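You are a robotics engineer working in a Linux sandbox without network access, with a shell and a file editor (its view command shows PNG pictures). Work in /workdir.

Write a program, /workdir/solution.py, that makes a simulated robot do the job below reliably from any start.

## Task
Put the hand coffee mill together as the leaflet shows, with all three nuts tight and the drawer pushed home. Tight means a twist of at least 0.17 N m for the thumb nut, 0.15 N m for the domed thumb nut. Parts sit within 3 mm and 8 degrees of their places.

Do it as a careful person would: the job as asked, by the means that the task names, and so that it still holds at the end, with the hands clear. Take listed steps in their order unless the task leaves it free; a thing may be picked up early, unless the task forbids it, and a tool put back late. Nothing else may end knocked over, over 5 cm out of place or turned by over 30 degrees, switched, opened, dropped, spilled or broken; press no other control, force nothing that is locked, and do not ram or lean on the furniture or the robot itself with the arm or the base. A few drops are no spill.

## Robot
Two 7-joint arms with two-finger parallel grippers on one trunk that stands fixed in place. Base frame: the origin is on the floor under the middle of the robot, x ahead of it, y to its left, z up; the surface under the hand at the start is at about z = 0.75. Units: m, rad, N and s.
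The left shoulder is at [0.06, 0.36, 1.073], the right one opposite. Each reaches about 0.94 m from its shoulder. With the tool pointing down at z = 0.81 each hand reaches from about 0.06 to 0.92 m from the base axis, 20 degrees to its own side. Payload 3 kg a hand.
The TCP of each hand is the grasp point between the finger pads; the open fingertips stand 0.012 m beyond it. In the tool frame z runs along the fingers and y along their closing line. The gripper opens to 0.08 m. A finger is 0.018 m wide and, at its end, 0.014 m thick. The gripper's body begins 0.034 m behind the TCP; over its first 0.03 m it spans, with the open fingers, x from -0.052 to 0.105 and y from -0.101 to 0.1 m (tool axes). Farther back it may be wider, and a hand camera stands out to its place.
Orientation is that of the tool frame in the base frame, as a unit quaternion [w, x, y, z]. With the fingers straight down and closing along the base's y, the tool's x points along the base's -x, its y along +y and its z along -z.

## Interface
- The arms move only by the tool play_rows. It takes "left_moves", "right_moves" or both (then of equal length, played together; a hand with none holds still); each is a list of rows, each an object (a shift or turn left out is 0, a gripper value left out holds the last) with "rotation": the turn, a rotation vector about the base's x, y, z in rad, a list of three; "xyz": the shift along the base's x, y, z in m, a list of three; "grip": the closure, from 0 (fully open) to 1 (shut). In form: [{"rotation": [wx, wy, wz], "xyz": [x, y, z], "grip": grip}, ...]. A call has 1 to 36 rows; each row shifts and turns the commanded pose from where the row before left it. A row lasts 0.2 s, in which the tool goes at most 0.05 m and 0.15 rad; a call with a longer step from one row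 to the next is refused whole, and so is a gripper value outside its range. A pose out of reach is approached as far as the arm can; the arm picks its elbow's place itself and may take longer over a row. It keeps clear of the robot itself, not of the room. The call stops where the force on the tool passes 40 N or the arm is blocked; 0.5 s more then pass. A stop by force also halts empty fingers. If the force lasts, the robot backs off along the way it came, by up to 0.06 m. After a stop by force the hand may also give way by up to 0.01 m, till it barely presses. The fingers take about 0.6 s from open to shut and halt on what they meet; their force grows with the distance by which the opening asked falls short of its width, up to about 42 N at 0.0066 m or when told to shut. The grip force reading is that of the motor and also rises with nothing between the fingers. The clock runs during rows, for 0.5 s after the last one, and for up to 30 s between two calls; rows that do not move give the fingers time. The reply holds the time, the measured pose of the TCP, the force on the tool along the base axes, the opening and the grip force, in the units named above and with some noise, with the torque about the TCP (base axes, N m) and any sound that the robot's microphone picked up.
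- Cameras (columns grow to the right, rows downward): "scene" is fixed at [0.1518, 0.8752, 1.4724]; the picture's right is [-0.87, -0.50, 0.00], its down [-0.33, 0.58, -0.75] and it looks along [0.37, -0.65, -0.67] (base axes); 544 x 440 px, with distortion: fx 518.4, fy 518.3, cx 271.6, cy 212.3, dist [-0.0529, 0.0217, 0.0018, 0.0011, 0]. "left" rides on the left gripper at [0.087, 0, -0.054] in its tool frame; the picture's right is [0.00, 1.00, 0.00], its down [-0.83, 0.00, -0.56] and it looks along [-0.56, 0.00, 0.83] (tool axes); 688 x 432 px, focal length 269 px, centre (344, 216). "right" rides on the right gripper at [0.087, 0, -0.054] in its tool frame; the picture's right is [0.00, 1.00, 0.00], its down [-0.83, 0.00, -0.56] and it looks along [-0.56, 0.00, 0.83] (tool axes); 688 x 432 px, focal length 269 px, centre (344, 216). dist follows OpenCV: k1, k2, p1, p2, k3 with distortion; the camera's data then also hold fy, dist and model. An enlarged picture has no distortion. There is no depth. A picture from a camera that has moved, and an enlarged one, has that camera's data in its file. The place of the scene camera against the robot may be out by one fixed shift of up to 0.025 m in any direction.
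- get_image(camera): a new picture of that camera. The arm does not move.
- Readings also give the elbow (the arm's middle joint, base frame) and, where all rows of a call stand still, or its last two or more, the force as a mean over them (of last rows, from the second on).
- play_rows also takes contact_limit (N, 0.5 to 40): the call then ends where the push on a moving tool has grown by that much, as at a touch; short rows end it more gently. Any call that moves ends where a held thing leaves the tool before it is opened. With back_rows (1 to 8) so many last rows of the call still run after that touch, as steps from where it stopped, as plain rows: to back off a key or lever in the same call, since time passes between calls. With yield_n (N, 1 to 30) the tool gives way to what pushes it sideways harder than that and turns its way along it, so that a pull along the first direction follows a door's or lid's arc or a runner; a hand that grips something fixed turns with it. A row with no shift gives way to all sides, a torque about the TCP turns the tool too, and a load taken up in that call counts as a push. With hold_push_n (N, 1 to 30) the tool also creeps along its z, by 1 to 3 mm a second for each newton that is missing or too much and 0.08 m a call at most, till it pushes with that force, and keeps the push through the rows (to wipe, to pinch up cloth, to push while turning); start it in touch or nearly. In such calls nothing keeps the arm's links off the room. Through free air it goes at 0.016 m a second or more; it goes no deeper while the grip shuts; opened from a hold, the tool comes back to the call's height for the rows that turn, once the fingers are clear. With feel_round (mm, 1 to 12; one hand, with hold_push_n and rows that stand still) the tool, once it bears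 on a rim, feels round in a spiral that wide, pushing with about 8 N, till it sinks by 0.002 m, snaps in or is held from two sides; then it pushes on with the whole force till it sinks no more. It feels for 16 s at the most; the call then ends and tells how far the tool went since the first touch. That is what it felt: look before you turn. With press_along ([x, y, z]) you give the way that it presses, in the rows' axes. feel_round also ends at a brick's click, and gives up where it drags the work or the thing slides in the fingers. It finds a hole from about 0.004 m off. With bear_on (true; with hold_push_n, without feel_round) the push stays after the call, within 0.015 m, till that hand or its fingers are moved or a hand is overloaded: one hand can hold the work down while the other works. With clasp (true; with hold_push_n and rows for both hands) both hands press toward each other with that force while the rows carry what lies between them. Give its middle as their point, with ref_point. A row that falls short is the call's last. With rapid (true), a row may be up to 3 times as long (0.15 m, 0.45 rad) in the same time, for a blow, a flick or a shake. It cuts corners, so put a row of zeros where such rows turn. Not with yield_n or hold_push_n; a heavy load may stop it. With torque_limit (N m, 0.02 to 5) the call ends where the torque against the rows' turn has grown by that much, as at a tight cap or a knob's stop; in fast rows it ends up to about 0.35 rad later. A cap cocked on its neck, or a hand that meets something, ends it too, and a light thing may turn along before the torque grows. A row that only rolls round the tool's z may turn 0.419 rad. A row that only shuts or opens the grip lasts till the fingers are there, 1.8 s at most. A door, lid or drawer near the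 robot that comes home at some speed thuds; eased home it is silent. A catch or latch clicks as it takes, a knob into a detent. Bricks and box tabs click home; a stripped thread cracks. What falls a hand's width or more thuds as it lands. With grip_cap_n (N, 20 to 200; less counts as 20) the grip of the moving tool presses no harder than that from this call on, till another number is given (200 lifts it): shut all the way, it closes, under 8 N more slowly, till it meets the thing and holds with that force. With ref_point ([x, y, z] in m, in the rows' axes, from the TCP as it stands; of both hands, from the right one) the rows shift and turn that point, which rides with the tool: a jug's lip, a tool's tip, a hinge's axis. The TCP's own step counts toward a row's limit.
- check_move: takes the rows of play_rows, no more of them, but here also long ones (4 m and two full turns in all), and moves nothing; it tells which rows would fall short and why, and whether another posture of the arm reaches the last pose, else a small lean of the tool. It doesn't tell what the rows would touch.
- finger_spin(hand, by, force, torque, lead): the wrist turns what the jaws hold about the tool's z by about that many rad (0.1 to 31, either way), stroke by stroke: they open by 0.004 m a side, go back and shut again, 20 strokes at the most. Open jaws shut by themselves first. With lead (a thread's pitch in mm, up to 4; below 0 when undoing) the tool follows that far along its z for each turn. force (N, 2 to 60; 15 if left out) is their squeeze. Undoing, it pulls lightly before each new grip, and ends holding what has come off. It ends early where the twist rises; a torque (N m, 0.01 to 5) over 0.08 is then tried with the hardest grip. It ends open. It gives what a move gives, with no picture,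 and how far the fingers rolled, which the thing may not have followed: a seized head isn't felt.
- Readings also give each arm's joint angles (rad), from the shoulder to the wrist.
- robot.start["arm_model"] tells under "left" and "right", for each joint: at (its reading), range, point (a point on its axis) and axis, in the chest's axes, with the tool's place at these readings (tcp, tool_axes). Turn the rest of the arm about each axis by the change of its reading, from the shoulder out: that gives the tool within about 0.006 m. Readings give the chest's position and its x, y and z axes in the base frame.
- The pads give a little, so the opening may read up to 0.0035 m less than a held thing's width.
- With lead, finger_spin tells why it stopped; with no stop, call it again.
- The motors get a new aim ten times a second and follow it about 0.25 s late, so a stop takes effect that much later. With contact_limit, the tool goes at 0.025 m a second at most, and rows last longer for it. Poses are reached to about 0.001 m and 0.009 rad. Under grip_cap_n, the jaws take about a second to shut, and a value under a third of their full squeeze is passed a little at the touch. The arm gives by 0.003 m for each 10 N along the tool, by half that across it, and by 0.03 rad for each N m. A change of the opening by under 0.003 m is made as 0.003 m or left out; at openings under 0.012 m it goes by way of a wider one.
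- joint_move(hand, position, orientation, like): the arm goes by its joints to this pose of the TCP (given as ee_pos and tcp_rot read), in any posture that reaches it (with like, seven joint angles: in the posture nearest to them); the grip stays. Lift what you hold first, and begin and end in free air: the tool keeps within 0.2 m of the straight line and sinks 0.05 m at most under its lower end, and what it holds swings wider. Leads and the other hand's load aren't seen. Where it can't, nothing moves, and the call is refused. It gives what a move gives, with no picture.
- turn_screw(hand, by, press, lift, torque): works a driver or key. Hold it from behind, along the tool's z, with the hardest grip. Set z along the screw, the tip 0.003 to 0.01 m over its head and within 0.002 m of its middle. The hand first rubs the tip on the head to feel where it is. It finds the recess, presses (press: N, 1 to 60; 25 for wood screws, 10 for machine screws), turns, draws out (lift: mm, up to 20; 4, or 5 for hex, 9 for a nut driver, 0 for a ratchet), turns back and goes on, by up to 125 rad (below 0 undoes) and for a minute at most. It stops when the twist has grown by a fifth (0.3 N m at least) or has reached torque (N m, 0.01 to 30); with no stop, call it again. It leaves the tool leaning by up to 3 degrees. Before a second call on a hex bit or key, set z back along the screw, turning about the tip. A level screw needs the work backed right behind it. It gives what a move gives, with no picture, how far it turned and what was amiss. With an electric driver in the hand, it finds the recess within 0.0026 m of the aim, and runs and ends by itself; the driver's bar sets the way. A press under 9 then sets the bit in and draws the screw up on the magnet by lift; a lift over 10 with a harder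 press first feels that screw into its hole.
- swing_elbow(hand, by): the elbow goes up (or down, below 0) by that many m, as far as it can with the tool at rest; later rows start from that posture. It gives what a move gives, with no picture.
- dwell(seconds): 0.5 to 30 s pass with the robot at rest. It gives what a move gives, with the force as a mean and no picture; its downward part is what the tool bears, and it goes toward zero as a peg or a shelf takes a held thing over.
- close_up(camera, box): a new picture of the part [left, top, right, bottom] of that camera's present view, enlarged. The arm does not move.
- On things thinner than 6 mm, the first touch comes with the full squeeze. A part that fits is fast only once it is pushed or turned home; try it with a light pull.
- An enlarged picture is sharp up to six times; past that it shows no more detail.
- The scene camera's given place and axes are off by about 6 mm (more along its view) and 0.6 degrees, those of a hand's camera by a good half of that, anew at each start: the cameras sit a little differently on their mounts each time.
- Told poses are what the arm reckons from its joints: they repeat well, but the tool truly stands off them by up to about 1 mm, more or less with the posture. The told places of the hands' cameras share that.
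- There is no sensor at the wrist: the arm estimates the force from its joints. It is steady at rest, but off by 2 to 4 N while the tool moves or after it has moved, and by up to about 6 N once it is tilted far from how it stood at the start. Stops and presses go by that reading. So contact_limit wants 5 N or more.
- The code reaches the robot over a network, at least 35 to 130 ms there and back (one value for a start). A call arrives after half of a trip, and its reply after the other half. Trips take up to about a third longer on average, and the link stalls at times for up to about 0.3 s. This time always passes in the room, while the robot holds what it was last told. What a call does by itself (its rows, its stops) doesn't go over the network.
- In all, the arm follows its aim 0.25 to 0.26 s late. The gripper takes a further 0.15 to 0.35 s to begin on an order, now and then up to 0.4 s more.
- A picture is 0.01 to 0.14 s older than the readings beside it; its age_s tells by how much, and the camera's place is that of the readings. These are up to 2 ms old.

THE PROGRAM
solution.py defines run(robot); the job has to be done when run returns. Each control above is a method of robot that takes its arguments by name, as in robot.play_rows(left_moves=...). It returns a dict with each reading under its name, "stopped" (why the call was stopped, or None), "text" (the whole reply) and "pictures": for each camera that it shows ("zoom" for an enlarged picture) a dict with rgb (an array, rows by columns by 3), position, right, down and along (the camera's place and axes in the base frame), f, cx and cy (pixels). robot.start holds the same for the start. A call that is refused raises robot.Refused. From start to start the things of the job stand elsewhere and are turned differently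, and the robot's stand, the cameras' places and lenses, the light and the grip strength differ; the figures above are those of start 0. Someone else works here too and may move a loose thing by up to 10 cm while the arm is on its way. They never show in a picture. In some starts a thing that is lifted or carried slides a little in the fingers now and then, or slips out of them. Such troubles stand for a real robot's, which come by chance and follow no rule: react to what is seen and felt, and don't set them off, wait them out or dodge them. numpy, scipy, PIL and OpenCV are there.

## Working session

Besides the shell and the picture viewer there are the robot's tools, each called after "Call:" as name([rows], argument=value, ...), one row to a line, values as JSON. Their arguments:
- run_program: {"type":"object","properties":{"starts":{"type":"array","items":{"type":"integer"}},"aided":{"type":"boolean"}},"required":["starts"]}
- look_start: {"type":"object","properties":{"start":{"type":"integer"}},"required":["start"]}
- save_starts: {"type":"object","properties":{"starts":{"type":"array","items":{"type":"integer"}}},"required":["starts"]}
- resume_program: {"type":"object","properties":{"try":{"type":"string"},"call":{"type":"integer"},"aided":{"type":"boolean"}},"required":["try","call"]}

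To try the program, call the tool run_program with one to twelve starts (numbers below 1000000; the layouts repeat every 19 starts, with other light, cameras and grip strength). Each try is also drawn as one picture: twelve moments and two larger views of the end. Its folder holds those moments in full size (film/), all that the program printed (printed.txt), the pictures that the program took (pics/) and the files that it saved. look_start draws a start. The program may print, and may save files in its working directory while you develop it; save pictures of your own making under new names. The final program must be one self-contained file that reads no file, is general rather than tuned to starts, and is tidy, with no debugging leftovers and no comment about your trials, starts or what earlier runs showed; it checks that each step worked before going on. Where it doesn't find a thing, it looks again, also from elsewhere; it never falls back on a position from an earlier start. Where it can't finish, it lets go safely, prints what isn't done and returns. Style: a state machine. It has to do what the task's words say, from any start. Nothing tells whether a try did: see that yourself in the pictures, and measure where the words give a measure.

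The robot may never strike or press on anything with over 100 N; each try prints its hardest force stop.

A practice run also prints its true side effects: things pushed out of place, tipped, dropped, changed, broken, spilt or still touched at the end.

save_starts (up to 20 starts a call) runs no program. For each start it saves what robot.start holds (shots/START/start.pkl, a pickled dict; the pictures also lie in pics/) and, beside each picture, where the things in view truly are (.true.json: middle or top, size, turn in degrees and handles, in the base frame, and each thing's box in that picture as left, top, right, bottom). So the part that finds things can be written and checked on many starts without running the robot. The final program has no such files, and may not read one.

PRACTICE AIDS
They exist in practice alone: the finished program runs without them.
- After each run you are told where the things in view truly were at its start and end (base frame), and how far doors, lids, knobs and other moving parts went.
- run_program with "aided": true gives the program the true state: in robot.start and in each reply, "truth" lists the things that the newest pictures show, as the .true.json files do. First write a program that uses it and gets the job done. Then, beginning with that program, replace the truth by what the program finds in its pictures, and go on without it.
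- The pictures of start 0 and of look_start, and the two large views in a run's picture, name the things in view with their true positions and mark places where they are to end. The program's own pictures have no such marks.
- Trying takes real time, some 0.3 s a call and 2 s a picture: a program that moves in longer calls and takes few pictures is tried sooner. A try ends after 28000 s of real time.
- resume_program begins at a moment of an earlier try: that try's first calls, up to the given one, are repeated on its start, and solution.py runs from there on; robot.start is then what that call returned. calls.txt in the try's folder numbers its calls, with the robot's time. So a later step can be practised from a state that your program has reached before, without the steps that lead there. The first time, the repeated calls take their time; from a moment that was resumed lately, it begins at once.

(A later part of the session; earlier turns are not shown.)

```bash
cd /workdir && cat dev/g_crew.py
```

```text
# --------------------------------------------------------------------------- getting about and looking

# Where the left camera looks down on the table from: its place, and the hand's heading and lean.
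STATIONS = [*(((0.5, y, 1.2), 0, 0.46) for y in (0.55, 0.27, 0)),
            *(((0.75, y, 1.2), 0.9 * y - 3.1, 0.6) for y in (0, 0.28, 0.56))]
PERCHES = (LID + 1, LID + 14, LID + 40)     # the heights at which a fallen part may lie on the mill, mm
TABLE_TOP = np.array([[0.2, -0.3], [1.0, 0.85]])

# How far a pose may be out along and about the base's axes, by what is known of it.
LYING = (0.005, 0.005, 0.001, 0.003, 0.003, 0.08)
ANYHOW = (0.003, 0.003, 0.003, 0.04, 0.04, 0.04)
ROUGHLY = (0.006, 0.006, 0.003, 0.12, 0.12, 0.2)
SEATED = (0.001, 0.001, 0.002, 0.03, 0.03, 0.04)
ON_AXIS = (0.0004, 0.0004, 0.003, 0.01, 0.01, 0.04)
MOUNT = (0.004, 0.004, 0.004, 0.006, 0.006, 0.006)
SAGS = (0.12, 0.27)             # the angles by which a part may well have given way in the fingers
DISTINCT = 0.24                 # see distinctness
SEEN, PLAIN = 0.45, 0.62        # the share of its edges by which a part counts as found, and as found beyond doubt


class NoWay(Setback):
    """An arm cannot get to where it was to go."""


def upright(frame):
    return pose((*frame[:2, 3], TABLE), yaw=yaw_of(frame))


def distinctness(shape, views, frame):
    """How much better the views bear out a shape at a frame than just beside it; one view alone counts for less."""
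    beside = [support(laid([shape], views, shifted(frame, 5 * MM * level(angle)))) for angle in (0.4, 2.5, 4.6)]
    showing = sum(view.shows(carry(frame, shape.points[::9])).mean() > 0.3 for view in views)
    return (support(laid([shape], views, frame)) - np.mean(beside)) * min(showing / 2, 1)


def best_turn(shape, views, frame, most):
    """The frame turned about its z, by no more than so much, if the views plainly favour that; else the frame."""
    turns = [frame @ pose(yaw=angle) for angle in np.linspace(-most, most, 145)]
    scores = [(matches(laid([shape], views, one), 0.3 * MM) - 0.3).sum() for one in turns]
    return turns[np.argmax(scores)] if max(scores) > max(*scores[69:76], 0) + 10 else frame


def swung(frame, grip, angles):
    """A part's frame, swung either way by these angles about the line between the pads that grip it."""
    tool = frame @ grip
    return [pivoted(frame, carry(tool, Z * 7 * MM), tool[:3, 1] * angle * side) for angle in angles for side in (1, -1)]


def tint_factor(part, views, frame, white):
    """How well the colour at a frame suits a part, from 0 to 1, in the view where it does so best."""
    if part.tint is None:
        return 1
    tints = [tint for tint in (view.tint(part.shape, frame, white) for view in views) if tint is not None]
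    return max((math.exp(-(np.linalg.norm(tint - part.tint) / 0.45) ** 4) for tint in tints), default=0)


class Crew:
    """The two arms at the bench: how they get about, and how they find and measure the parts."""

    def __init__(self, robot):
        self.bench = Bench(Arm(robot, "left"), Arm(robot, "right"))
        self.hold = None
        self.opening, self.square, self.ears = opening_shape(), square_shape(), ears_shape()

    # ---- getting about

    def travel(self, arm, goal, opening=None):
        """Takes an arm over everything to a goal; if it cannot simply follow, it changes its posture high up."""
        hold = self.hold if self.hold and self.hold.arm is arm else None
        other = self.bench.other(arm)
        cloud = np.vstack([self.bench.cloud(hold and hold.part), other.cloud(other.tool, other.joints, other.opening)])

        def aloft(tool):
            out = (tool[:3, 3] - arm.pivots[0]) * (1, 1, 0)
            return pose(arm.pivots[0] + unit(out) * np.clip(np.linalg.norm(out), 0.42, 0.55) + Z * 0.04, tool[:3, :3])

        width = max(arm.opening, opening or 0)
        way = self.bench.route(arm, goal, width, cloud, hold)
        if way is None and arm.solve(aloft(goal)) is not None:
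            arm.follow(self.bench.path(arm, arm.course(aloft(arm.tool), 0), width, cloud, hold))
            if arm.tool[2, 3] > TABLE + 0.33:
                try:
                    arm.swing_to(aloft(goal))
                except Refused:
                    arm.swing_to(stance(arm.tool[:3, 3], arm.bearing(arm.tool[:3, 3])))
                    arm.swing_to(aloft(goal))
                way = self.bench.route(arm, goal, width, cloud, hold)
        if way is None:
            raise NoWay(f"the {arm.side} arm finds no way")
        try:
            arm.follow(way, opening)
        except Blocked:
            self.bench.cruise = min(max(self.bench.cruise, arm.tool[2, 3]) + 0.05, TABLE + 0.35)
            raise
        arm.raise_elbow()
        if apart(arm.tool, goal) > 8 * MM:
            raise NoWay(f"the {arm.side} arm fell short")

    def park(self, arm):
        if apart(arm.tool, arm.parking) > 0.02:
            self.travel(arm, arm.parking)

    def call_in(self, arm):
        """Makes an arm ready for close work."""
        self.park(self.bench.other(arm))
        if not arm.calibrated:
            self.calibrate(arm, self.circle_case(arm), [self.bench.case.frame])

    # ---- pictures

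    def screened(self, view):
        view.screens[1:] = [(part.shape, part.frame) for part in self.bench.seen()]
        return view

    def look(self, arm, part=None, margin=9 * MM):
        """A view from where the hand is, enlarged round a part if one is given."""
        if self.hold:
            self.hold.part.frame = self.hold.arm.tool @ inverse(self.hold.grip)
        return self.screened(arm.look(part and part.corners(margin)))

    def look_from(self, arm, tools, part=None):
        """A view from the first of these tool poses that the arm gets to; None if there is none."""
        for tool in islice(tools, 3):
            with suppress(NoWay, Refused):
                self.travel(arm, tool, SPAN)
                return self.look(arm, part, 15 * MM)
        return None

    def tour(self, steps):
        """For each station, the views from these steps beside it."""
        arm, groups = self.bench.left, []
        self.park(self.bench.right)
        for place, heading, lean in STATIONS:
            tool = stance((0, 0, 0), heading, lean)
            tool = shifted(tool, place - (tool @ CAMERA)[:3, 3])
            groups.append([self.look_from(arm, [shifted(tool, step)]) for step in steps])
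        return [group for group in groups if all(group)]

    # ---- the case

    def circle_case(self, arm):
        """Close views of the case from each side that the arm can reach."""
        case, views = self.bench.case, []
        bearing = arm.bearing(case.frame[:3, 3])
        asides = sorted(wrap(yaw_of(case.frame) - bearing + k * math.pi / 2 - 0.7 * arm.handed) for k in range(4))
        for aside in asides[::int(arm.handed)]:
            heading = bearing + aside + 0.7 * arm.handed
            tools = self.bench.viewpoints(arm, carry(case.frame, Z * 0.07), 0.11, heading, (-0.3, 0, 0.3))
            views.append(self.look_from(arm, tools, case))
        return [view for view in views if view]

    def calibrate(self, arm, views, guesses, reach=0.012):
        """Works out together how a camera sits on its hand and where the case stands, near one of some guesses."""
        case = self.bench.case

        def fit(guess):
            def place(numbers):
                frame, mount = nudged(guess, numbers[:6]), nudged(arm.mount, numbers[6:])
                return [(view, case.shape, inverse(view.told @ mount) @ frame) for view in views]

            numbers, met = adjust(place, np.zeros(12), (0.01, 0.01, 0.0005, 0.001, 0.001, 0.05, *MOUNT), reach)
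            return met, nudged(guess, numbers[:6]), nudged(arm.mount, numbers[6:])

        fits = [fit(upright(guess)) for guess in guesses if len(views) > 1]
        met, frame, mount = max(fits, key=lambda entry: entry[0], default=(0, None, None))
        if met < SEEN:
            case.known = False
            raise Setback("the case is not to be seen")
        arm.mount, arm.calibrated = mount, True
        self.bench.note(case, frame)
        for view in views:
            view.camera = view.told @ mount

    def orient_case(self, views):
        """Of the bare case's four sides, finds the one with the drawer's opening."""
        case = self.bench.case
        if self.bench.spindle.mounted:
            return
        frames = [case.frame @ pose(yaw=k * math.pi / 2) for k in range(4)]
        tops = [support(laid([case.shape], views, frame)) for frame in frames[:2]]
        fronts = frames[int(np.argmax(tops))::2]
        self.bench.note(case, max(fronts, key=lambda frame: (matches(laid([self.opening], views, frame)) - 0.3).sum()))

    def face_case(self, arm, heading):
        """Measures the case with the hand turned about as it will be for its work there."""
        target = carry(self.bench.case.frame, Z * 0.07)
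        if self.look_from(arm, self.bench.viewpoints(arm, target, 0.11, heading, (-0.3, 0))):
            self.sight_case(arm)

    def sight_case(self, arm):
        """Measures the case afresh from where the hand is."""
        case, shapes = self.bench.case, [self.bench.case.shape, self.opening]
        view = self.look(arm, case)
        guess = shifted(upright(case.frame), Z * np.clip(case.frame[2, 3] - TABLE, -1.5 * MM, 1.5 * MM))
        for reach in (3 * MM, 12 * MM):
            frame, met = locate(shapes, [view], guess, LYING, reach)
            if met > SEEN:
                self.bench.place_case(frame)
                return
        case.known = False
        raise Setback("the case is not where it was seen")

    def sight_square(self, arm):
        """Measures where the spindle's upper end stands and, if its square is in plain sight, how that is turned;
        tells whether it is."""
        spindle = self.bench.spindle
        guess = pose(carry(self.bench.case.frame @ spindle.entry, Z * SQUARE * MM), yaw=yaw_of(spindle.frame))
        view = self.screened(arm.look(guess[:3, 3] + 0.018 * np.vstack([np.eye(3), -np.eye(3)])))
        view.screens = [screen for screen in view.screens if screen[0] is not spindle.shape]
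        fits = [locate([self.square], [view], guess @ pose(yaw=yaw), (0.002, 0.002, 0.0003, 0, 0, 0.3), 4 * MM)
                for yaw in np.radians((0, 22, 45, 67))]
        frame, met = max(fits, key=lambda fit: fit[1])
        plain = met > PLAIN and view.shows(carry(frame, list(product(*self.square.boxes[0].T)))).mean() > 0.7
        if met > SEEN:
            spindle.frame = pose(frame[:3, 3] - Z * SQUARE * MM, yaw=yaw_of(frame if plain else guess))
        return plain

    # ---- the other parts

    def fit(self, part, views, guess, leeway, reach):
        """Locates a part. The lugs alone show how the ring burr is turned, so they are looked for all round."""
        frame, met = locate([part.shape], views, guess, leeway, reach)
        if part is self.bench.ring:
            turned = best_turn(self.ears, views, frame, math.pi / 2)
            if turned is not frame:
                return locate([part.shape], views, turned, leeway, reach)
        return frame, met

    def match(self, part, view, guesses, leeway, reaches, least=SEEN):
        """Gives a part the pose near some guesses that a view bears out best, and tells whether there is one."""
        best = least
        for reach, guess in product(reaches, guesses):
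            frame, met = self.fit(part, [view], guess, np.array(leeway) * reach / reaches[0], reach)
            if met > best:
                part.frame, best = frame, met
            if met > PLAIN:
                break
        return best > least

    def sight(self, arm, part, leeway, near=(), far=()):
        """Measures a part afresh from where the hand is; it may have come to one of some near or far frames."""
        return (self.match(part, self.look(arm, part), [part.frame, *near], leeway, (4 * MM, 10 * MM))
                or bool(far) and self.match(part, self.look(arm), far, ROUGHLY, (8 * MM,), (SEEN + PLAIN) / 2))

    def sight_crank(self, arm):
        """Measures how the mounted crank is turned, if enough of it is in sight."""
        crank = self.bench.crank
        view = self.look(arm, crank, 25 * MM)
        frame, met = locate([crank.shape], [view], best_turn(crank.shape, [view], crank.frame, 0.5),
                            (0.0005, 0.0005, 0.001, 0.01, 0.01, 0.05), 4 * MM)
        if met > SEEN:
            crank.frame = frame

    def gauge(self):
        """Measures how the held part sits between the fingers, and tells whether it could."""
        arm, part, grip, _ = self.hold
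        frame = arm.tool @ inverse(grip)
        seen = self.sight(arm, part, ANYHOW, swung(frame, grip, SAGS), swung(frame, grip, np.arange(0.5, 1.9, 0.25)))
        self.hold = self.hold._replace(grip=inverse(part.frame) @ arm.tool)
        return seen

    def spot(self, part, views, places, most=8):
        """Where views from afar may show a part, as (score, frame), the likeliest first.

        Each place is a way of lying, the height of a surface and an area on it.
        """
        def rated(score, frame, seen_in):
            return score * tint_factor(part, seen_in, frame, self.bench.left.white), frame

        def free(frame):
            solid = carry(frame, part.shape.cloud[::7])
            taller = self.bench.fixed[self.bench.fixed[:, 2] > solid[:, 2].max() + 0.06]
            return ((taken.query(solid[solid[:, 2] > solid[:, 2].min() + 6 * MM])[0] < 3 * MM).mean() < 0.2
                    and (np.linalg.norm((taller - part.middle(frame))[:, :2], axis=1) > 8 * MM).all())

        taken = cKDTree(np.vstack([np.zeros((1, 3)), *(one.cloud for one in self.bench.seen())]))
        found = [rated(*entry, [view]) for view in map(self.screened, views) for place in places
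                 for entry in scan(view, *place)]
        frames = []
        for _, frame in sorted(found, key=lambda entry: -entry[0]):
            if free(frame) and not any(apart(frame, one) < 8 * MM and np.allclose(frame, one, atol=0.3) for one in frames):
                frames.append(frame)
            if len(frames) == most:
                break
        leeway = LYING if all(height == TABLE for _, height, _ in places) else ROUGHLY
        fits = filter(free, (locate([part.shape], views, frame, leeway, 6 * MM)[0] for frame in frames))
        return sorted((rated(distinctness(part.shape, views, frame), frame, views) for frame in fits),
                      key=lambda entry: -entry[0])

    def make_out(self, part, views, guesses):
        """The pose near some guesses that close views bear out best, and how well; the part may lie in another way."""
        def merit(frame):
            met = matches(laid([part.shape], views, frame))
            return (met - (0.25 if tilt_of(frame) < 0.1 else 0.3)).sum() - 1e3 * (lowest(part.shape, frame) < TABLE - 4 * MM)

        def best_of(frames):
            return max((self.fit(part, views, frame, ROUGHLY, 8 * MM) for frame in frames), key=lambda fit: merit(fit[0]))

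        frame, met = best_of(guesses)
        if met < PLAIN or tilt_of(frame) > 0.1:
            area = part.middle(guesses[0])[:2] + [[-0.024], [0.024]]
            rivals = self.spot(part, views, [(rest, lowest(part.shape, guesses[0]), area) for rest in part.rests], 5)
            frame, met = best_of([frame, *(one for _, one in rivals)])
        for _ in range(2):
            if met < PLAIN:
                axes = [*frame[:3, :3].T, *-frame[:3, :3].T]
                frame, met = best_of([frame, *(pivoted(frame, part.middle(frame), 0.25 * axis) for axis in axes)])
        return frame, met * (lowest(part.shape, frame) > TABLE - 4 * MM)

    def stands(self, part, frame):
        """An arm that can look closely at a part at a frame, and its viewpoints on two sides of it."""
        target, radius = part.middle(frame), np.ptp(part.shape.bounds, axis=0).max() / 2
        for arm in self.bench.arms:
            headings = arm.bearing(target) + np.array([0.7, -0.9]) * -arm.handed
            sides = [list(islice(self.bench.viewpoints(arm, target, radius, one, (0, 0.3)), 3)) for one in headings]
            if all(sides):
                return arm, sides
        return None

    def examine(self, part, *guesses):
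        """Looks closely whether a part lies near some guesses, and takes note of it if so; None if no arm can."""
        part.frame = guesses[0]
        arm, sides = self.stands(part, part.frame) or (None, None)
        if arm is None:
            return None
        self.call_in(arm)
        views = [view for view in (self.look_from(arm, tools, part) for tools in sides) if view]
        frame, met = self.make_out(part, views, guesses) if views else (None, 0)
        if met > PLAIN or met > SEEN and len(views) > 1 and met * tint_factor(part, views, frame, arm.white) > SEEN:
            self.bench.note(part, frame)
        return part.known

    def confirm(self, part, spots):
        """Examines the likeliest spots, those last that have been in vain before, till one holds the part."""
        def tries(frame):
            return sum(np.linalg.norm((part.middle(frame) - place)[:2]) < 15 * MM for place in part.in_vain)

        frames, looks = [frame for score, frame in spots if score > DISTINCT / 2], 0
        while frames and looks < 3 and not part.known:
            frame = frames.pop(int(np.argmin([tries(one) for one in frames])))
            looks += self.examine(part, frame) is not None
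            part.in_vain = () if part.known else (*part.in_vain, part.middle(frame))
        return part.known

    def search(self, part, views, area):
        """Looks for a part in these views, lying in any way on the table or on the mill."""
        spots = self.spot(part, views, [(rest, TABLE, area) for rest in part.rests], 14)
        if part is not self.bench.drawer:
            top = self.bench.case.frame[:2, 3] + [[-0.096], [0.096]]
            spots += self.spot(part, views, [(rest, TABLE + one * MM, top) for rest in part.rests for one in PERCHES], 14)
        return self.confirm(part, sorted(spots, key=lambda entry: -entry[0]))

    def search_near(self, part):
        """Looks for a part round the place where it was last."""
        arm, last = self.bench.left, np.array([*part.middle()[:2], TABLE])
        self.call_in(arm)
        views = self.circle_case(arm) if np.linalg.norm(last - self.bench.case.frame[:3, 3]) < 0.14 else []
        for aside, lean in ((0.6, 0.45), (-2.4, 0.6)):
            tool = stance((0, 0, 0), arm.bearing(last) + aside, lean)
            tools = (shifted(tool, last + Z * 0.36 - back * level(arm.bearing(last)) - (tool @ CAMERA)[:3, 3])
                     for back in np.arange(0, 0.3, 0.04))
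            views.append(self.look_from(arm, (one for one in tools if self.bench.ease(arm, [one], SPAN, self.bench.cloud()))))
        return self.search(part, [view for view in views if view], last[:2] + [[-0.216], [0.216]])

    def search_entry(self, part):
        """Looks for a part on its way into the mill, if that is where it was last."""
        entry, way = self.bench.nearest_entry(part), self.bench.way(part)
        off = (part.frame - entry)[:3, 3] * (1, 1, 0)
        return (np.linalg.norm(np.cross(off, way)) < 0.025 and np.linalg.norm(off) < 0.07
                and self.examine(part, *(shifted(entry, way * (off @ way + step * MM)) for step in (0, 10, -10, 20))))

    def spot_case(self, far):
        """Finds the case in views from the stations."""
        arm, case = self.bench.left, self.bench.case
        mill = [part for part in self.bench.parts if part.mounted]
        for part in (case, *mill):
            part.known = False
        spots = self.spot(case, far, [(case.rests[0], TABLE, TABLE_TOP)], 5)
        for part in mill:
            part.known = True
        if not arm.calibrated:
            self.calibrate(arm, far, [frame for _, frame in spots[:4]])
        elif spots and spots[0][0] > DISTINCT / 2:
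            frame, yaw = spots[0][1], yaw_of(case.frame)
            self.bench.note(case, pose(frame[:3, 3], yaw=yaw + wrap(yaw_of(frame) - yaw, math.pi / 2)))
        self.orient_case(far)

    def measure_case(self, far):
        """Measures the case, and the left camera with it, in views from the stations and in close ones."""
        views = [*map(self.screened, far), *self.circle_case(self.bench.left)]
        self.calibrate(self.bench.left, views, [self.bench.case.frame], 6 * MM)
        self.orient_case(views)

    def find_bottles(self, views):
        """Their smooth sides show poorly in a relief, so they are looked for by their shape."""
        bottle, found = Part("bottle", bottle_shape(), 4, None, []), self.bench.bottles
        for score, frame in self.spot(bottle, views, [(bottle.rests[0], TABLE, TABLE_TOP)], 14):
            if score > DISTINCT / 2 and all(apart(frame, other.frame) > 0.045 for other in found):
                found.append(replace(bottle, shape=bottle_shape(), frame=frame, known=True))

    def survey(self):
        """Finds the parts, the largest first, and the relief of everything else on the table."""
        def reliefs():
            for view in (view for group in groups for view in group):
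                view.camera = view.told @ bench.left.mount
            return np.vstack([relief(group) for group in groups])

        bench, groups = self.bench, self.tour((0 * X, -0.07 * X, 0.07 * Y))
        firsts = [group[0] for group in groups]
        self.spot_case(firsts)
        bench.raise_skyline(reliefs())
        self.measure_case(firsts)
        points = reliefs()
        bench.bottles.clear()
        bench.raise_skyline(points)
        wanted = [part for part in (bench.drawer, bench.hopper, bench.crank, bench.ring, bench.spindle, bench.collar,
                                    *bench.nuts, bench.dome) if not part.known]
        for part in wanted:
            spots, part.frame = self.spot(part, firsts, [(part.rests[0], TABLE, TABLE_TOP)]), None
            if spots and spots[0][0] > DISTINCT:
                bench.note(part, spots[0][1])
        self.find_bottles(firsts)
        bench.raise_skyline(points)
        for part in wanted:
            if not (part.known or self.confirm(part, self.spot(part, firsts, [(part.rests[0], TABLE, TABLE_TOP)]))):
                part.frame = None
        bench.raise_skyline(points)
```

```bash
cd /workdir && cat dev/h_job.py
```

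```text
# --------------------------------------------------------------------------- the job

TIGHT = 0.2                 # the twist, in N m, that each nut has to withstand
PLINTH = 67 * MM            # how far before its entry the drawer's far end lies on the case's plinth
STEP_UP = 8 * MM            # how much too high it is brought there
HOME = 1.5 * MM             # how near to its seat a nut has to be seen
SETBACKS_A_STEP, MOVES_A_STEP = 10, 16
TIME_ALLOWED = 4000         # s


class NoRoom(Setback):
    """The margins leave a hand no way to do its work."""


class State(Enum):
    SURVEY = auto()         # find the parts and the obstacles
    PLAN = auto()           # choose what to do next
    FIND = auto()           # look for a part whose place is not known
    MEASURE = auto()        # see how the spindle's square is turned
    GRASP = auto()
    CARRY = auto()
    SEAT = auto()           # put the held part into its place on the mill
    CHECK = auto()          # see that it sits there
    SET_DOWN = auto()       # put the held part on the table
    TIGHTEN = auto()
    PUSH = auto()           # push the drawer home
    RECOVER = auto()        # get free after a setback
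    LEAVE = auto()          # take the hands clear and tell what is not done
    END = auto()


class Job:
    """The state machine. Each state is a method that returns the next one, or raises a setback."""

    def __init__(self, robot):
        self.crew = Crew(robot)
        self.bench = self.crew.bench
        self.step = self.bench.case         # the first part of the leaflet that is not done
        self.move = None
        self.ways_out = {}                  # for a hand in a tight place, the pose that frees it
        self.setbacks, self.moves = Counter(), Counter()
        self.surveyed = self.measured = False

    def run(self):
        state = State.SURVEY
        while state is not State.END:
            try:
                state = getattr(self, state.name.lower())()
            except Exception as trouble:
                state = self.take_note(trouble)

    def take_note(self, trouble):
        """Books a setback; after every few, the whole table is looked over afresh."""
        print(f"{self.step.name}: {trouble}")
        self.setbacks[self.step] += 1
        if self.setbacks[self.step] % 4 == 0:
            self.surveyed = False
        if isinstance(trouble, Dropped):
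            self.lose_hold()
        if isinstance(trouble, NoRoom):
            self.bench.caution /= 2
        return State.RECOVER if self.setbacks[self.step] < SETBACKS_A_STEP + 4 else State.LEAVE

    def lose_hold(self):
        hold, self.crew.hold = self.crew.hold, None
        if hold:
            frame = hold.arm.tool @ inverse(hold.grip)
            hold.part.frame, hold.part.known = shifted(frame, Z * (TABLE - lowest(hold.part.shape, frame))), False

    def come_out(self):
        while self.ways_out:
            arm, tool = self.ways_out.popitem()
            arm.go(tool)

    # ---- choosing and finding

    def survey(self):
        self.crew.survey()
        self.surveyed = True
        return State.PLAN

    def missing(self):
        """A part that has to be found before going on."""
        return next((part for part in self.bench.parts
                     if not part.known and (part is self.step or part.frame is not None)), None)

    def plan(self):
        bench = self.bench
        if all(part.done for part in bench.parts):
            return State.LEAVE
        if self.step.done:
            self.step, bench.caution = next(part for part in bench.parts if not part.done), 1
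        part, clock = self.step, max(arm.reading["t"] for arm in bench.arms)
        if self.setbacks[part] >= SETBACKS_A_STEP or self.moves[part] >= MOVES_A_STEP or clock > TIME_ALLOWED:
            return State.LEAVE
        if not self.surveyed:
            return State.SURVEY
        if self.missing():
            return State.FIND
        if part.mounted:
            return State.PUSH if part is bench.drawer else State.TIGHTEN
        if part is bench.crank and not self.measured:
            return State.MEASURE
        self.moves[part] += 1
        if part is bench.case:
            self.move = None if self.moves[part] > 8 or bench.roomy(part.frame, 1 / self.moves[part]) else bench.relocation()
            part.done = self.move is None
            return State.PLAN if part.done else State.GRASP
        self.move = next(filter(None, bench.moves(part)), None)
        if self.move is None:
            part.known, part.spoilt = False, ()
            raise NoRoom("no hand can get at it")
        return State.GRASP

    def find(self):
        crew, part = self.crew, self.missing()
        if part is self.bench.case:
            views = [view for view, in crew.tour([0 * X])]
            crew.spot_case(views)
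            crew.measure_case(views)
            return State.PLAN
        if part.frame is None or not (part is self.step and crew.search_entry(part) or crew.search_near(part)):
            step = 0.05 * level(2.4 * self.setbacks[self.step])
            if not crew.search(part, [view for view, in crew.tour([step])], TABLE_TOP):
                part.frame = None
                raise Setback(f"the {part.name} is nowhere to be seen")
        if part is self.step:
            self.bench.admit(part)
        return State.PLAN

    def measure(self):
        crew, bench, arm = self.crew, self.bench, self.bench.left
        bench.kept_side = next((side for _, side, _, _ in bench.brakes(bench.built(bench.crank))), math.nan)
        crew.call_in(arm)
        square = carry(bench.spindle.frame, Z * SQUARE * MM)
        for tool in islice(bench.viewpoints(arm, square, 0.01, heading_of(arm.tool), (0,)), 0, None, 3):
            with suppress(NoWay):
                crew.travel(arm, tool)
                crew.sight_case(arm)
                self.measured = crew.sight_square(arm)
            if self.measured:
                return State.PLAN
        raise Setback("the spindle's square is not to be seen")

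    # ---- taking and placing

    def grasp(self):
        crew, hold = self.crew, self.move.hold
        arm, part, before = hold.arm, hold.part, hold.part.frame
        crew.call_in(arm)
        if self.move.fitting and part is self.bench.drawer:
            crew.face_case(arm, heading_of(self.move.goal @ hold.grip))     # the held drawer hides the case
        part.spoilt += (part.frame @ hold.grip,)
        crew.travel(arm, shifted(part.frame @ hold.grip, Z * HOVER), min(hold.width + TO_TAKE, SPAN))
        lying = lowest(part.shape, part.frame) < TABLE + 3 * MM and tilt_of(part.frame) < 0.1
        part.known = crew.sight(arm, part, LYING if lying else ANYHOW)
        if not part.known or apart(part.frame, before) > 5 * MM or np.linalg.norm(turn_between(part.frame, before)) > 0.2:
            part.spoilt = part.spoilt[:-1]
            return State.PLAN
        tool = part.frame @ hold.grip
        self.ways_out[arm] = shifted(tool, Z * HOVER)
        arm.go(shifted(tool, Z * 18 * MM))
        if arm.feel(tool) > 2 * MM:
            raise Setback(f"the fingers met something on the way down to the {part.name}")
        arm.settle(tool)
        arm.grip(0)
        if not hold.width - 4 * MM < arm.opening < hold.width + 2 * MM:
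            arm.grip(min(hold.width + TO_TAKE, SPAN))
            part.known = False
            raise Setback(f"the fingers did not close on the {part.name} as they should")
        crew.hold, part.spoilt = hold._replace(grip=inverse(part.frame) @ arm.tool), ()
        self.ways_out.clear()
        arm.shift(Z * (8 * MM if part is self.bench.case else RISE))
        lifted = arm.tool @ inverse(crew.hold.grip)
        self.check_hold()
        if lying and self.move.fitting and np.linalg.norm(turn_between(part.frame, lifted) * (1, 1, 0)) > 0.1:
            raise Setback(f"the {part.name} has begun to slide in the fingers")
        return State.CARRY

    def check_hold(self):
        if not self.crew.gauge():
            raise Setback(f"the {self.crew.hold.part.name} does not sit in the fingers as it should")

    def carry(self):
        hold, goal = self.crew.hold, self.move.goal
        if not self.move.fitting:
            self.crew.travel(hold.arm, shifted(goal @ hold.grip, Z * 14 * MM))
            return State.SET_DOWN
        if apart(hold.grip, self.move.hold.grip) > 2 * MM or not np.allclose(hold.grip, self.move.hold.grip, atol=0.08):
            goal = self.bench.landing(hold, self.bench.cloud(hold.part), {})[1]
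        if goal is None:
            raise Setback(f"the {hold.part.name} has turned in the fingers")
        gate = shifted(goal @ hold.grip, self.bench.way(hold.part) * hold.part.gates[0] * MM)
        if hold.part in self.bench.nuts:
            for tool in self.bench.round_hopper(hold.arm, gate):
                self.crew.travel(hold.arm, tool)
        self.crew.travel(hold.arm, shifted(gate, Z * STEP_UP) if hold.part is self.bench.drawer else gate)
        return State.SEAT

    def aim(self, gate):
        """The tool pose that puts the held part at its entry, from fresh measures of both."""
        crew, bench = self.crew, self.bench
        arm, part = crew.hold.arm, crew.hold.part
        self.check_hold()
        crew.sight_case(arm)
        over_spindle = part.entry[2, 3] + gate * part.way[2] > 0.13
        if over_spindle:
            crew.sight_square(arm)
        entry = bench.nearest_entry(part)
        if np.linalg.norm(turn_between(part.frame, entry)) > 0.85:
            raise Setback(f"the {part.name} has turned in the fingers")
        if over_spindle:
            entry[:2, 3] = bench.spindle.frame[:2, 3]
        return entry @ crew.hold.grip

    def advance(self, gate, end):
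        """Takes the held part from one distance before its entry to a lesser one, or else back; tells which."""
        arm, part = self.crew.hold.arm, self.crew.hold.part
        tool, way = self.aim(gate), self.bench.way(part)
        if apart(arm.tool, shifted(tool, way * gate)) > 3 * MM:
            arm.go(shifted(tool, way * gate))
            tool = self.aim(gate)
        arm.settle(shifted(tool, way * gate))
        goal, allowed = shifted(tool, way * end), 2 * MM if end > 0 else part.slack - end
        if arm.feel(goal) < allowed or arm.wriggle(goal, -way) < allowed:
            return True
        arm.go(shifted(tool, way * gate))
        return False

    def slide_in(self):
        """Sets the drawer's far end on the plinth, which gives it its height, and slides it in as far as the hand
        has room; tells whether it went."""
        self.check_hold()
        arm, drawer, grip, width = self.crew.hold
        entry, way, cloud = self.bench.nearest_entry(drawer), self.bench.way(drawer), self.bench.cloud(drawer)
        tool = pivoted(entry, entry[:3, 3], entry[:3, 0] * -0.015) @ grip
        for back, up in ((drawer.gates[0] * MM, STEP_UP), (PLINTH, STEP_UP), (PLINTH, 0)):
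            arm.settle(shifted(tool, way * back + Z * up))
        spare = min(room(shifted(tool, Z * rise), width + TO_LET_GO, cloud, 1) for rise in (0, CLEAR))
        goal = shifted(tool, -way * np.clip(spare - 5 * MM, 0, 10 * MM))
        short = arm.feel(goal)
        if short > 3 * MM:
            short = arm.wriggle(goal, -way)
            arm.shift(way * max(-short, 0))
        return short < drawer.slack

    def seat(self):
        crew, bench = self.crew, self.bench
        arm, part = crew.hold.arm, crew.hold.part
        way, stops = bench.way(part), np.array([*part.gates, -1]) * MM
        self.ways_out[arm], self.measured = arm.tool, False
        if not (self.slide_in() if part is bench.drawer else
                all(any(self.advance(*stage) for _ in range(3)) for stage in zip(stops, stops[1:]))):
            raise Setback(f"the {part.name} will not go in")
        part.frame, part.mounted = bench.on_way(part, arm.tool @ inverse(crew.hold.grip)), True
        width, crew.hold = crew.hold.width, None
        self.ways_out.clear()
        arm.grip(width + TO_LET_GO)
        arm.shift(Z * CLEAR)
        arm.shift(way * max(part.gates[0] * MM - CLEAR, 10 * MM))
        return State.CHECK

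    def check(self):
        hold, part = self.move.hold, self.step
        self.crew.sight_case(hold.arm)
        part.known = self.crew.sight(hold.arm, part, SEATED, swung(part.frame, hold.grip, SAGS))
        if not self.bench.admit(part):
            raise Setback(f"the {part.name} does not sit in its place")
        return State.PLAN

    def set_down(self):
        crew, seen = self.crew, self.crew.gauge()
        arm, part, grip, width = crew.hold
        if seen and np.linalg.norm(turn_between(part.frame, self.move.goal)) < 0.25:
            arm.settle(shifted(self.move.goal @ grip, Z * 10 * MM))
        arm.feel(shifted(arm.tool, Z * (TABLE - 1 * MM - lowest(part.shape, arm.tool @ inverse(grip)))))
        part.frame, crew.hold = arm.tool @ inverse(grip), None
        arm.grip(min(width + TO_LET_GO, SPAN))
        arm.shift(Z * HOVER)
        part.known = tilt_of(part.frame) < 0.3
        if part.known:
            part.frame = upright(part.frame)
            part.known = crew.sight(arm, part, LYING)
        return State.PLAN

    # ---- screwing and pushing

    def over_nut(self, nut, heading):
        """The tool pose that grips a nut on its thread, and how far the nut has yet to go down."""
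        crew, bench = self.crew, self.bench
        crew.sight_case(bench.left)
        home = bench.home(nut)[:3, 3]
        nut.frame = pose((*home[:2], nut.frame[2, 3]))
        if not crew.sight(bench.left, nut, ON_AXIS):
            nut.mounted = nut.known = False
            raise Setback(f"the {nut.name} is not on its thread")
        return bench.screw_tool(nut, nut.frame[:3, 3], heading), nut.frame[2, 3] - home[2]

    def run_down(self, nut, heading, sweep):
        """Screws a nut on till it has come home and the fingers slip on it, then tries whether it is tight."""
        arm = self.bench.left
        tool, gap = self.over_nut(nut, heading)
        arm.go(shifted(tool, Z * 14 * MM))
        if arm.feel(tool) > 2 * MM:
            raise Setback(f"the fingers met something on the way down to the {nut.name}")
        stroke, gaps = arm.stroke_rows(sweep, nut.pinches[0].width * MM, SCREW_OPENING), [gap]
        while len(gaps) < 7 or gaps[-7] - gaps[-1] > 1 * MM:
            arm.settle(tool)
            arm.play(stroke * (36 // len(stroke)))
            tool, gap = self.over_nut(nut, heading)
            gaps.append(gap)
            if max(gaps[-3:]) < HOME:
                arm.settle(tool)
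                tight = arm.withstands(TIGHT)
                arm.go(tool)
                if tight:
                    return
        raise Setback(f"the {nut.name} does not go home")

    def stop_crank(self):
        """Puts the right hand in the way of the crank's knob; returns that side and the window left for the nut."""
        crew, bench = self.crew, self.bench
        crew.park(bench.left)
        for least in (FAIR_SWEEP, LEAST_SWEEP):
            for stop, side, heading, sweep in bench.brakes(bench.cloud(bench.dome, bench.crank), least):
                if abs(wrap(side - yaw_of(bench.crank.frame))) > KNOB_ROOM:
                    with suppress(NoWay):
                        crew.travel(bench.right, stop @ pose(-Z * STAND_OFF), 0)
                        self.ways_out[bench.right] = bench.right.tool
                        bench.right.go(stop)
                        return side, heading, sweep
        raise NoRoom("there is no room to stop the crank")

    def turn_crank(self, heading, sweep):
        """Turns the crank, by its tight nut, to the side where the leaflet shows it."""
        bench, arm = self.bench, self.bench.left
        for _ in range(12):
            self.crew.sight_crank(arm)
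            ahead = wrap(yaw_of(bench.crank.frame) - yaw_of(bench.case.frame) - 3.06) + 3.06
            if ahead < 0.06:
                return
            angle = min(ahead, sweep)
            arm.settle(self.over_nut(bench.dome, heading)[0])
            arm.play(arm.stroke_rows(angle, bench.dome.pinches[0].width * MM, SCREW_OPENING))
            bench.crank.frame = bench.crank.frame @ pose(yaw=-angle)

    def tighten(self):
        crew, bench, nut = self.crew, self.bench, self.step
        left, right = bench.arms
        if nut is bench.dome:
            side, heading, sweep = self.stop_crank()
        else:
            heading, sweep = bench.window(nut, bench.cloud(nut))
            if sweep < LEAST_SWEEP:
                raise NoRoom("there is no room to turn it")
            crew.call_in(left)
        crew.travel(left, shifted(bench.screw_tool(nut, nut.frame[:3, 3], heading), Z * HOVER), SCREW_OPENING)
        self.ways_out[left] = left.tool
        self.run_down(nut, heading, sweep)
        nut.done = True
        if nut is bench.dome:
            bench.crank.frame = pose(bench.crank.frame[:3, 3], yaw=side + 0.3)
            right.go(self.ways_out.pop(right))
            self.turn_crank(heading, sweep)
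        self.come_out()
        return State.PLAN

    def push(self):
        crew, bench, drawer = self.crew, self.bench, self.bench.drawer
        arm, tool = bench.pusher(bench.cloud(drawer)) or (None, None)
        if arm is None:
            raise NoRoom("there is no room to push it")
        grip, way, back = inverse(bench.case.frame) @ tool, bench.way(drawer), drawer.rest_of_way * MM
        crew.call_in(arm)
        for beyond in (1, 3, 6, None):
            crew.travel(arm, shifted(bench.case.frame @ grip, way * (back + RUN_UP) + Z * OUTLOOK), 0)
            crew.sight_case(arm)
            places = [shifted(bench.home(drawer), way * out) for out in np.arange(0, 0.09, 0.012)]
            seen = crew.sight(arm, drawer, (0.003, 0.003, 0.002, 0.02, 0.02, 0.02), far=places)
            off = carry(drawer.frame, DRAWER_KNOB) - carry(bench.home(drawer), DRAWER_KNOB)
            if seen and off @ way < 1 * MM:
                drawer.done = True
                return State.PLAN
            if beyond:
                arm.go(shifted(bench.case.frame @ grip, off + way * (max(back - off @ way, 0) + RUN_UP)))
                self.ways_out[arm] = arm.tool
                short = arm.feel(shifted(bench.case.frame @ grip, -way * beyond * MM), 12)
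                drawer.frame = shifted(bench.home(drawer), way * max(short - beyond * MM, 0))
                self.come_out()
        drawer.known = drawer.mounted = seen
        raise Setback("the drawer does not go home")

    # ---- getting free

    def recover(self):
        crew, bench = self.crew, self.bench
        if crew.hold and crew.hold.arm.opening < 0.4 * crew.hold.width:
            self.lose_hold()
        self.come_out()
        hold = crew.hold
        if hold is None:
            return State.PLAN
        cloud = np.vstack([bench.cloud(hold.part), bench.case.cloud[:0 if hold.part is bench.case else None]])
        here = hold.part.middle(hold.arm.tool @ inverse(hold.grip))
        spots = [here[:2], *bench.free_spots(here, cloud)]
        for goal, _ in bench.set_downs(hold, spots, cloud, heading_of(hold.arm.tool)):
            self.move = Move(hold, goal, False)
            return State.CARRY
        self.move = Move(hold, hold.arm.tool @ inverse(hold.grip), False)
        return State.SET_DOWN

    def leave(self):
        hold, self.crew.hold = self.crew.hold, None
        for arm in self.bench.arms:
            with suppress(Exception):
                if hold and hold.arm is arm:
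                    arm.feel(shifted(arm.tool, Z * (TABLE + 15 * MM - arm.tool[2, 3])))
                    arm.grip(min(arm.opening + TO_TAKE, SPAN))
                self.crew.park(arm)
        undone = [part.name for part in self.bench.parts if not part.done]
        print(f"Not done: {', '.join(undone)}." if undone else "The mill is put together.")
        return State.END


def run(robot):
    Job(robot).run()
```

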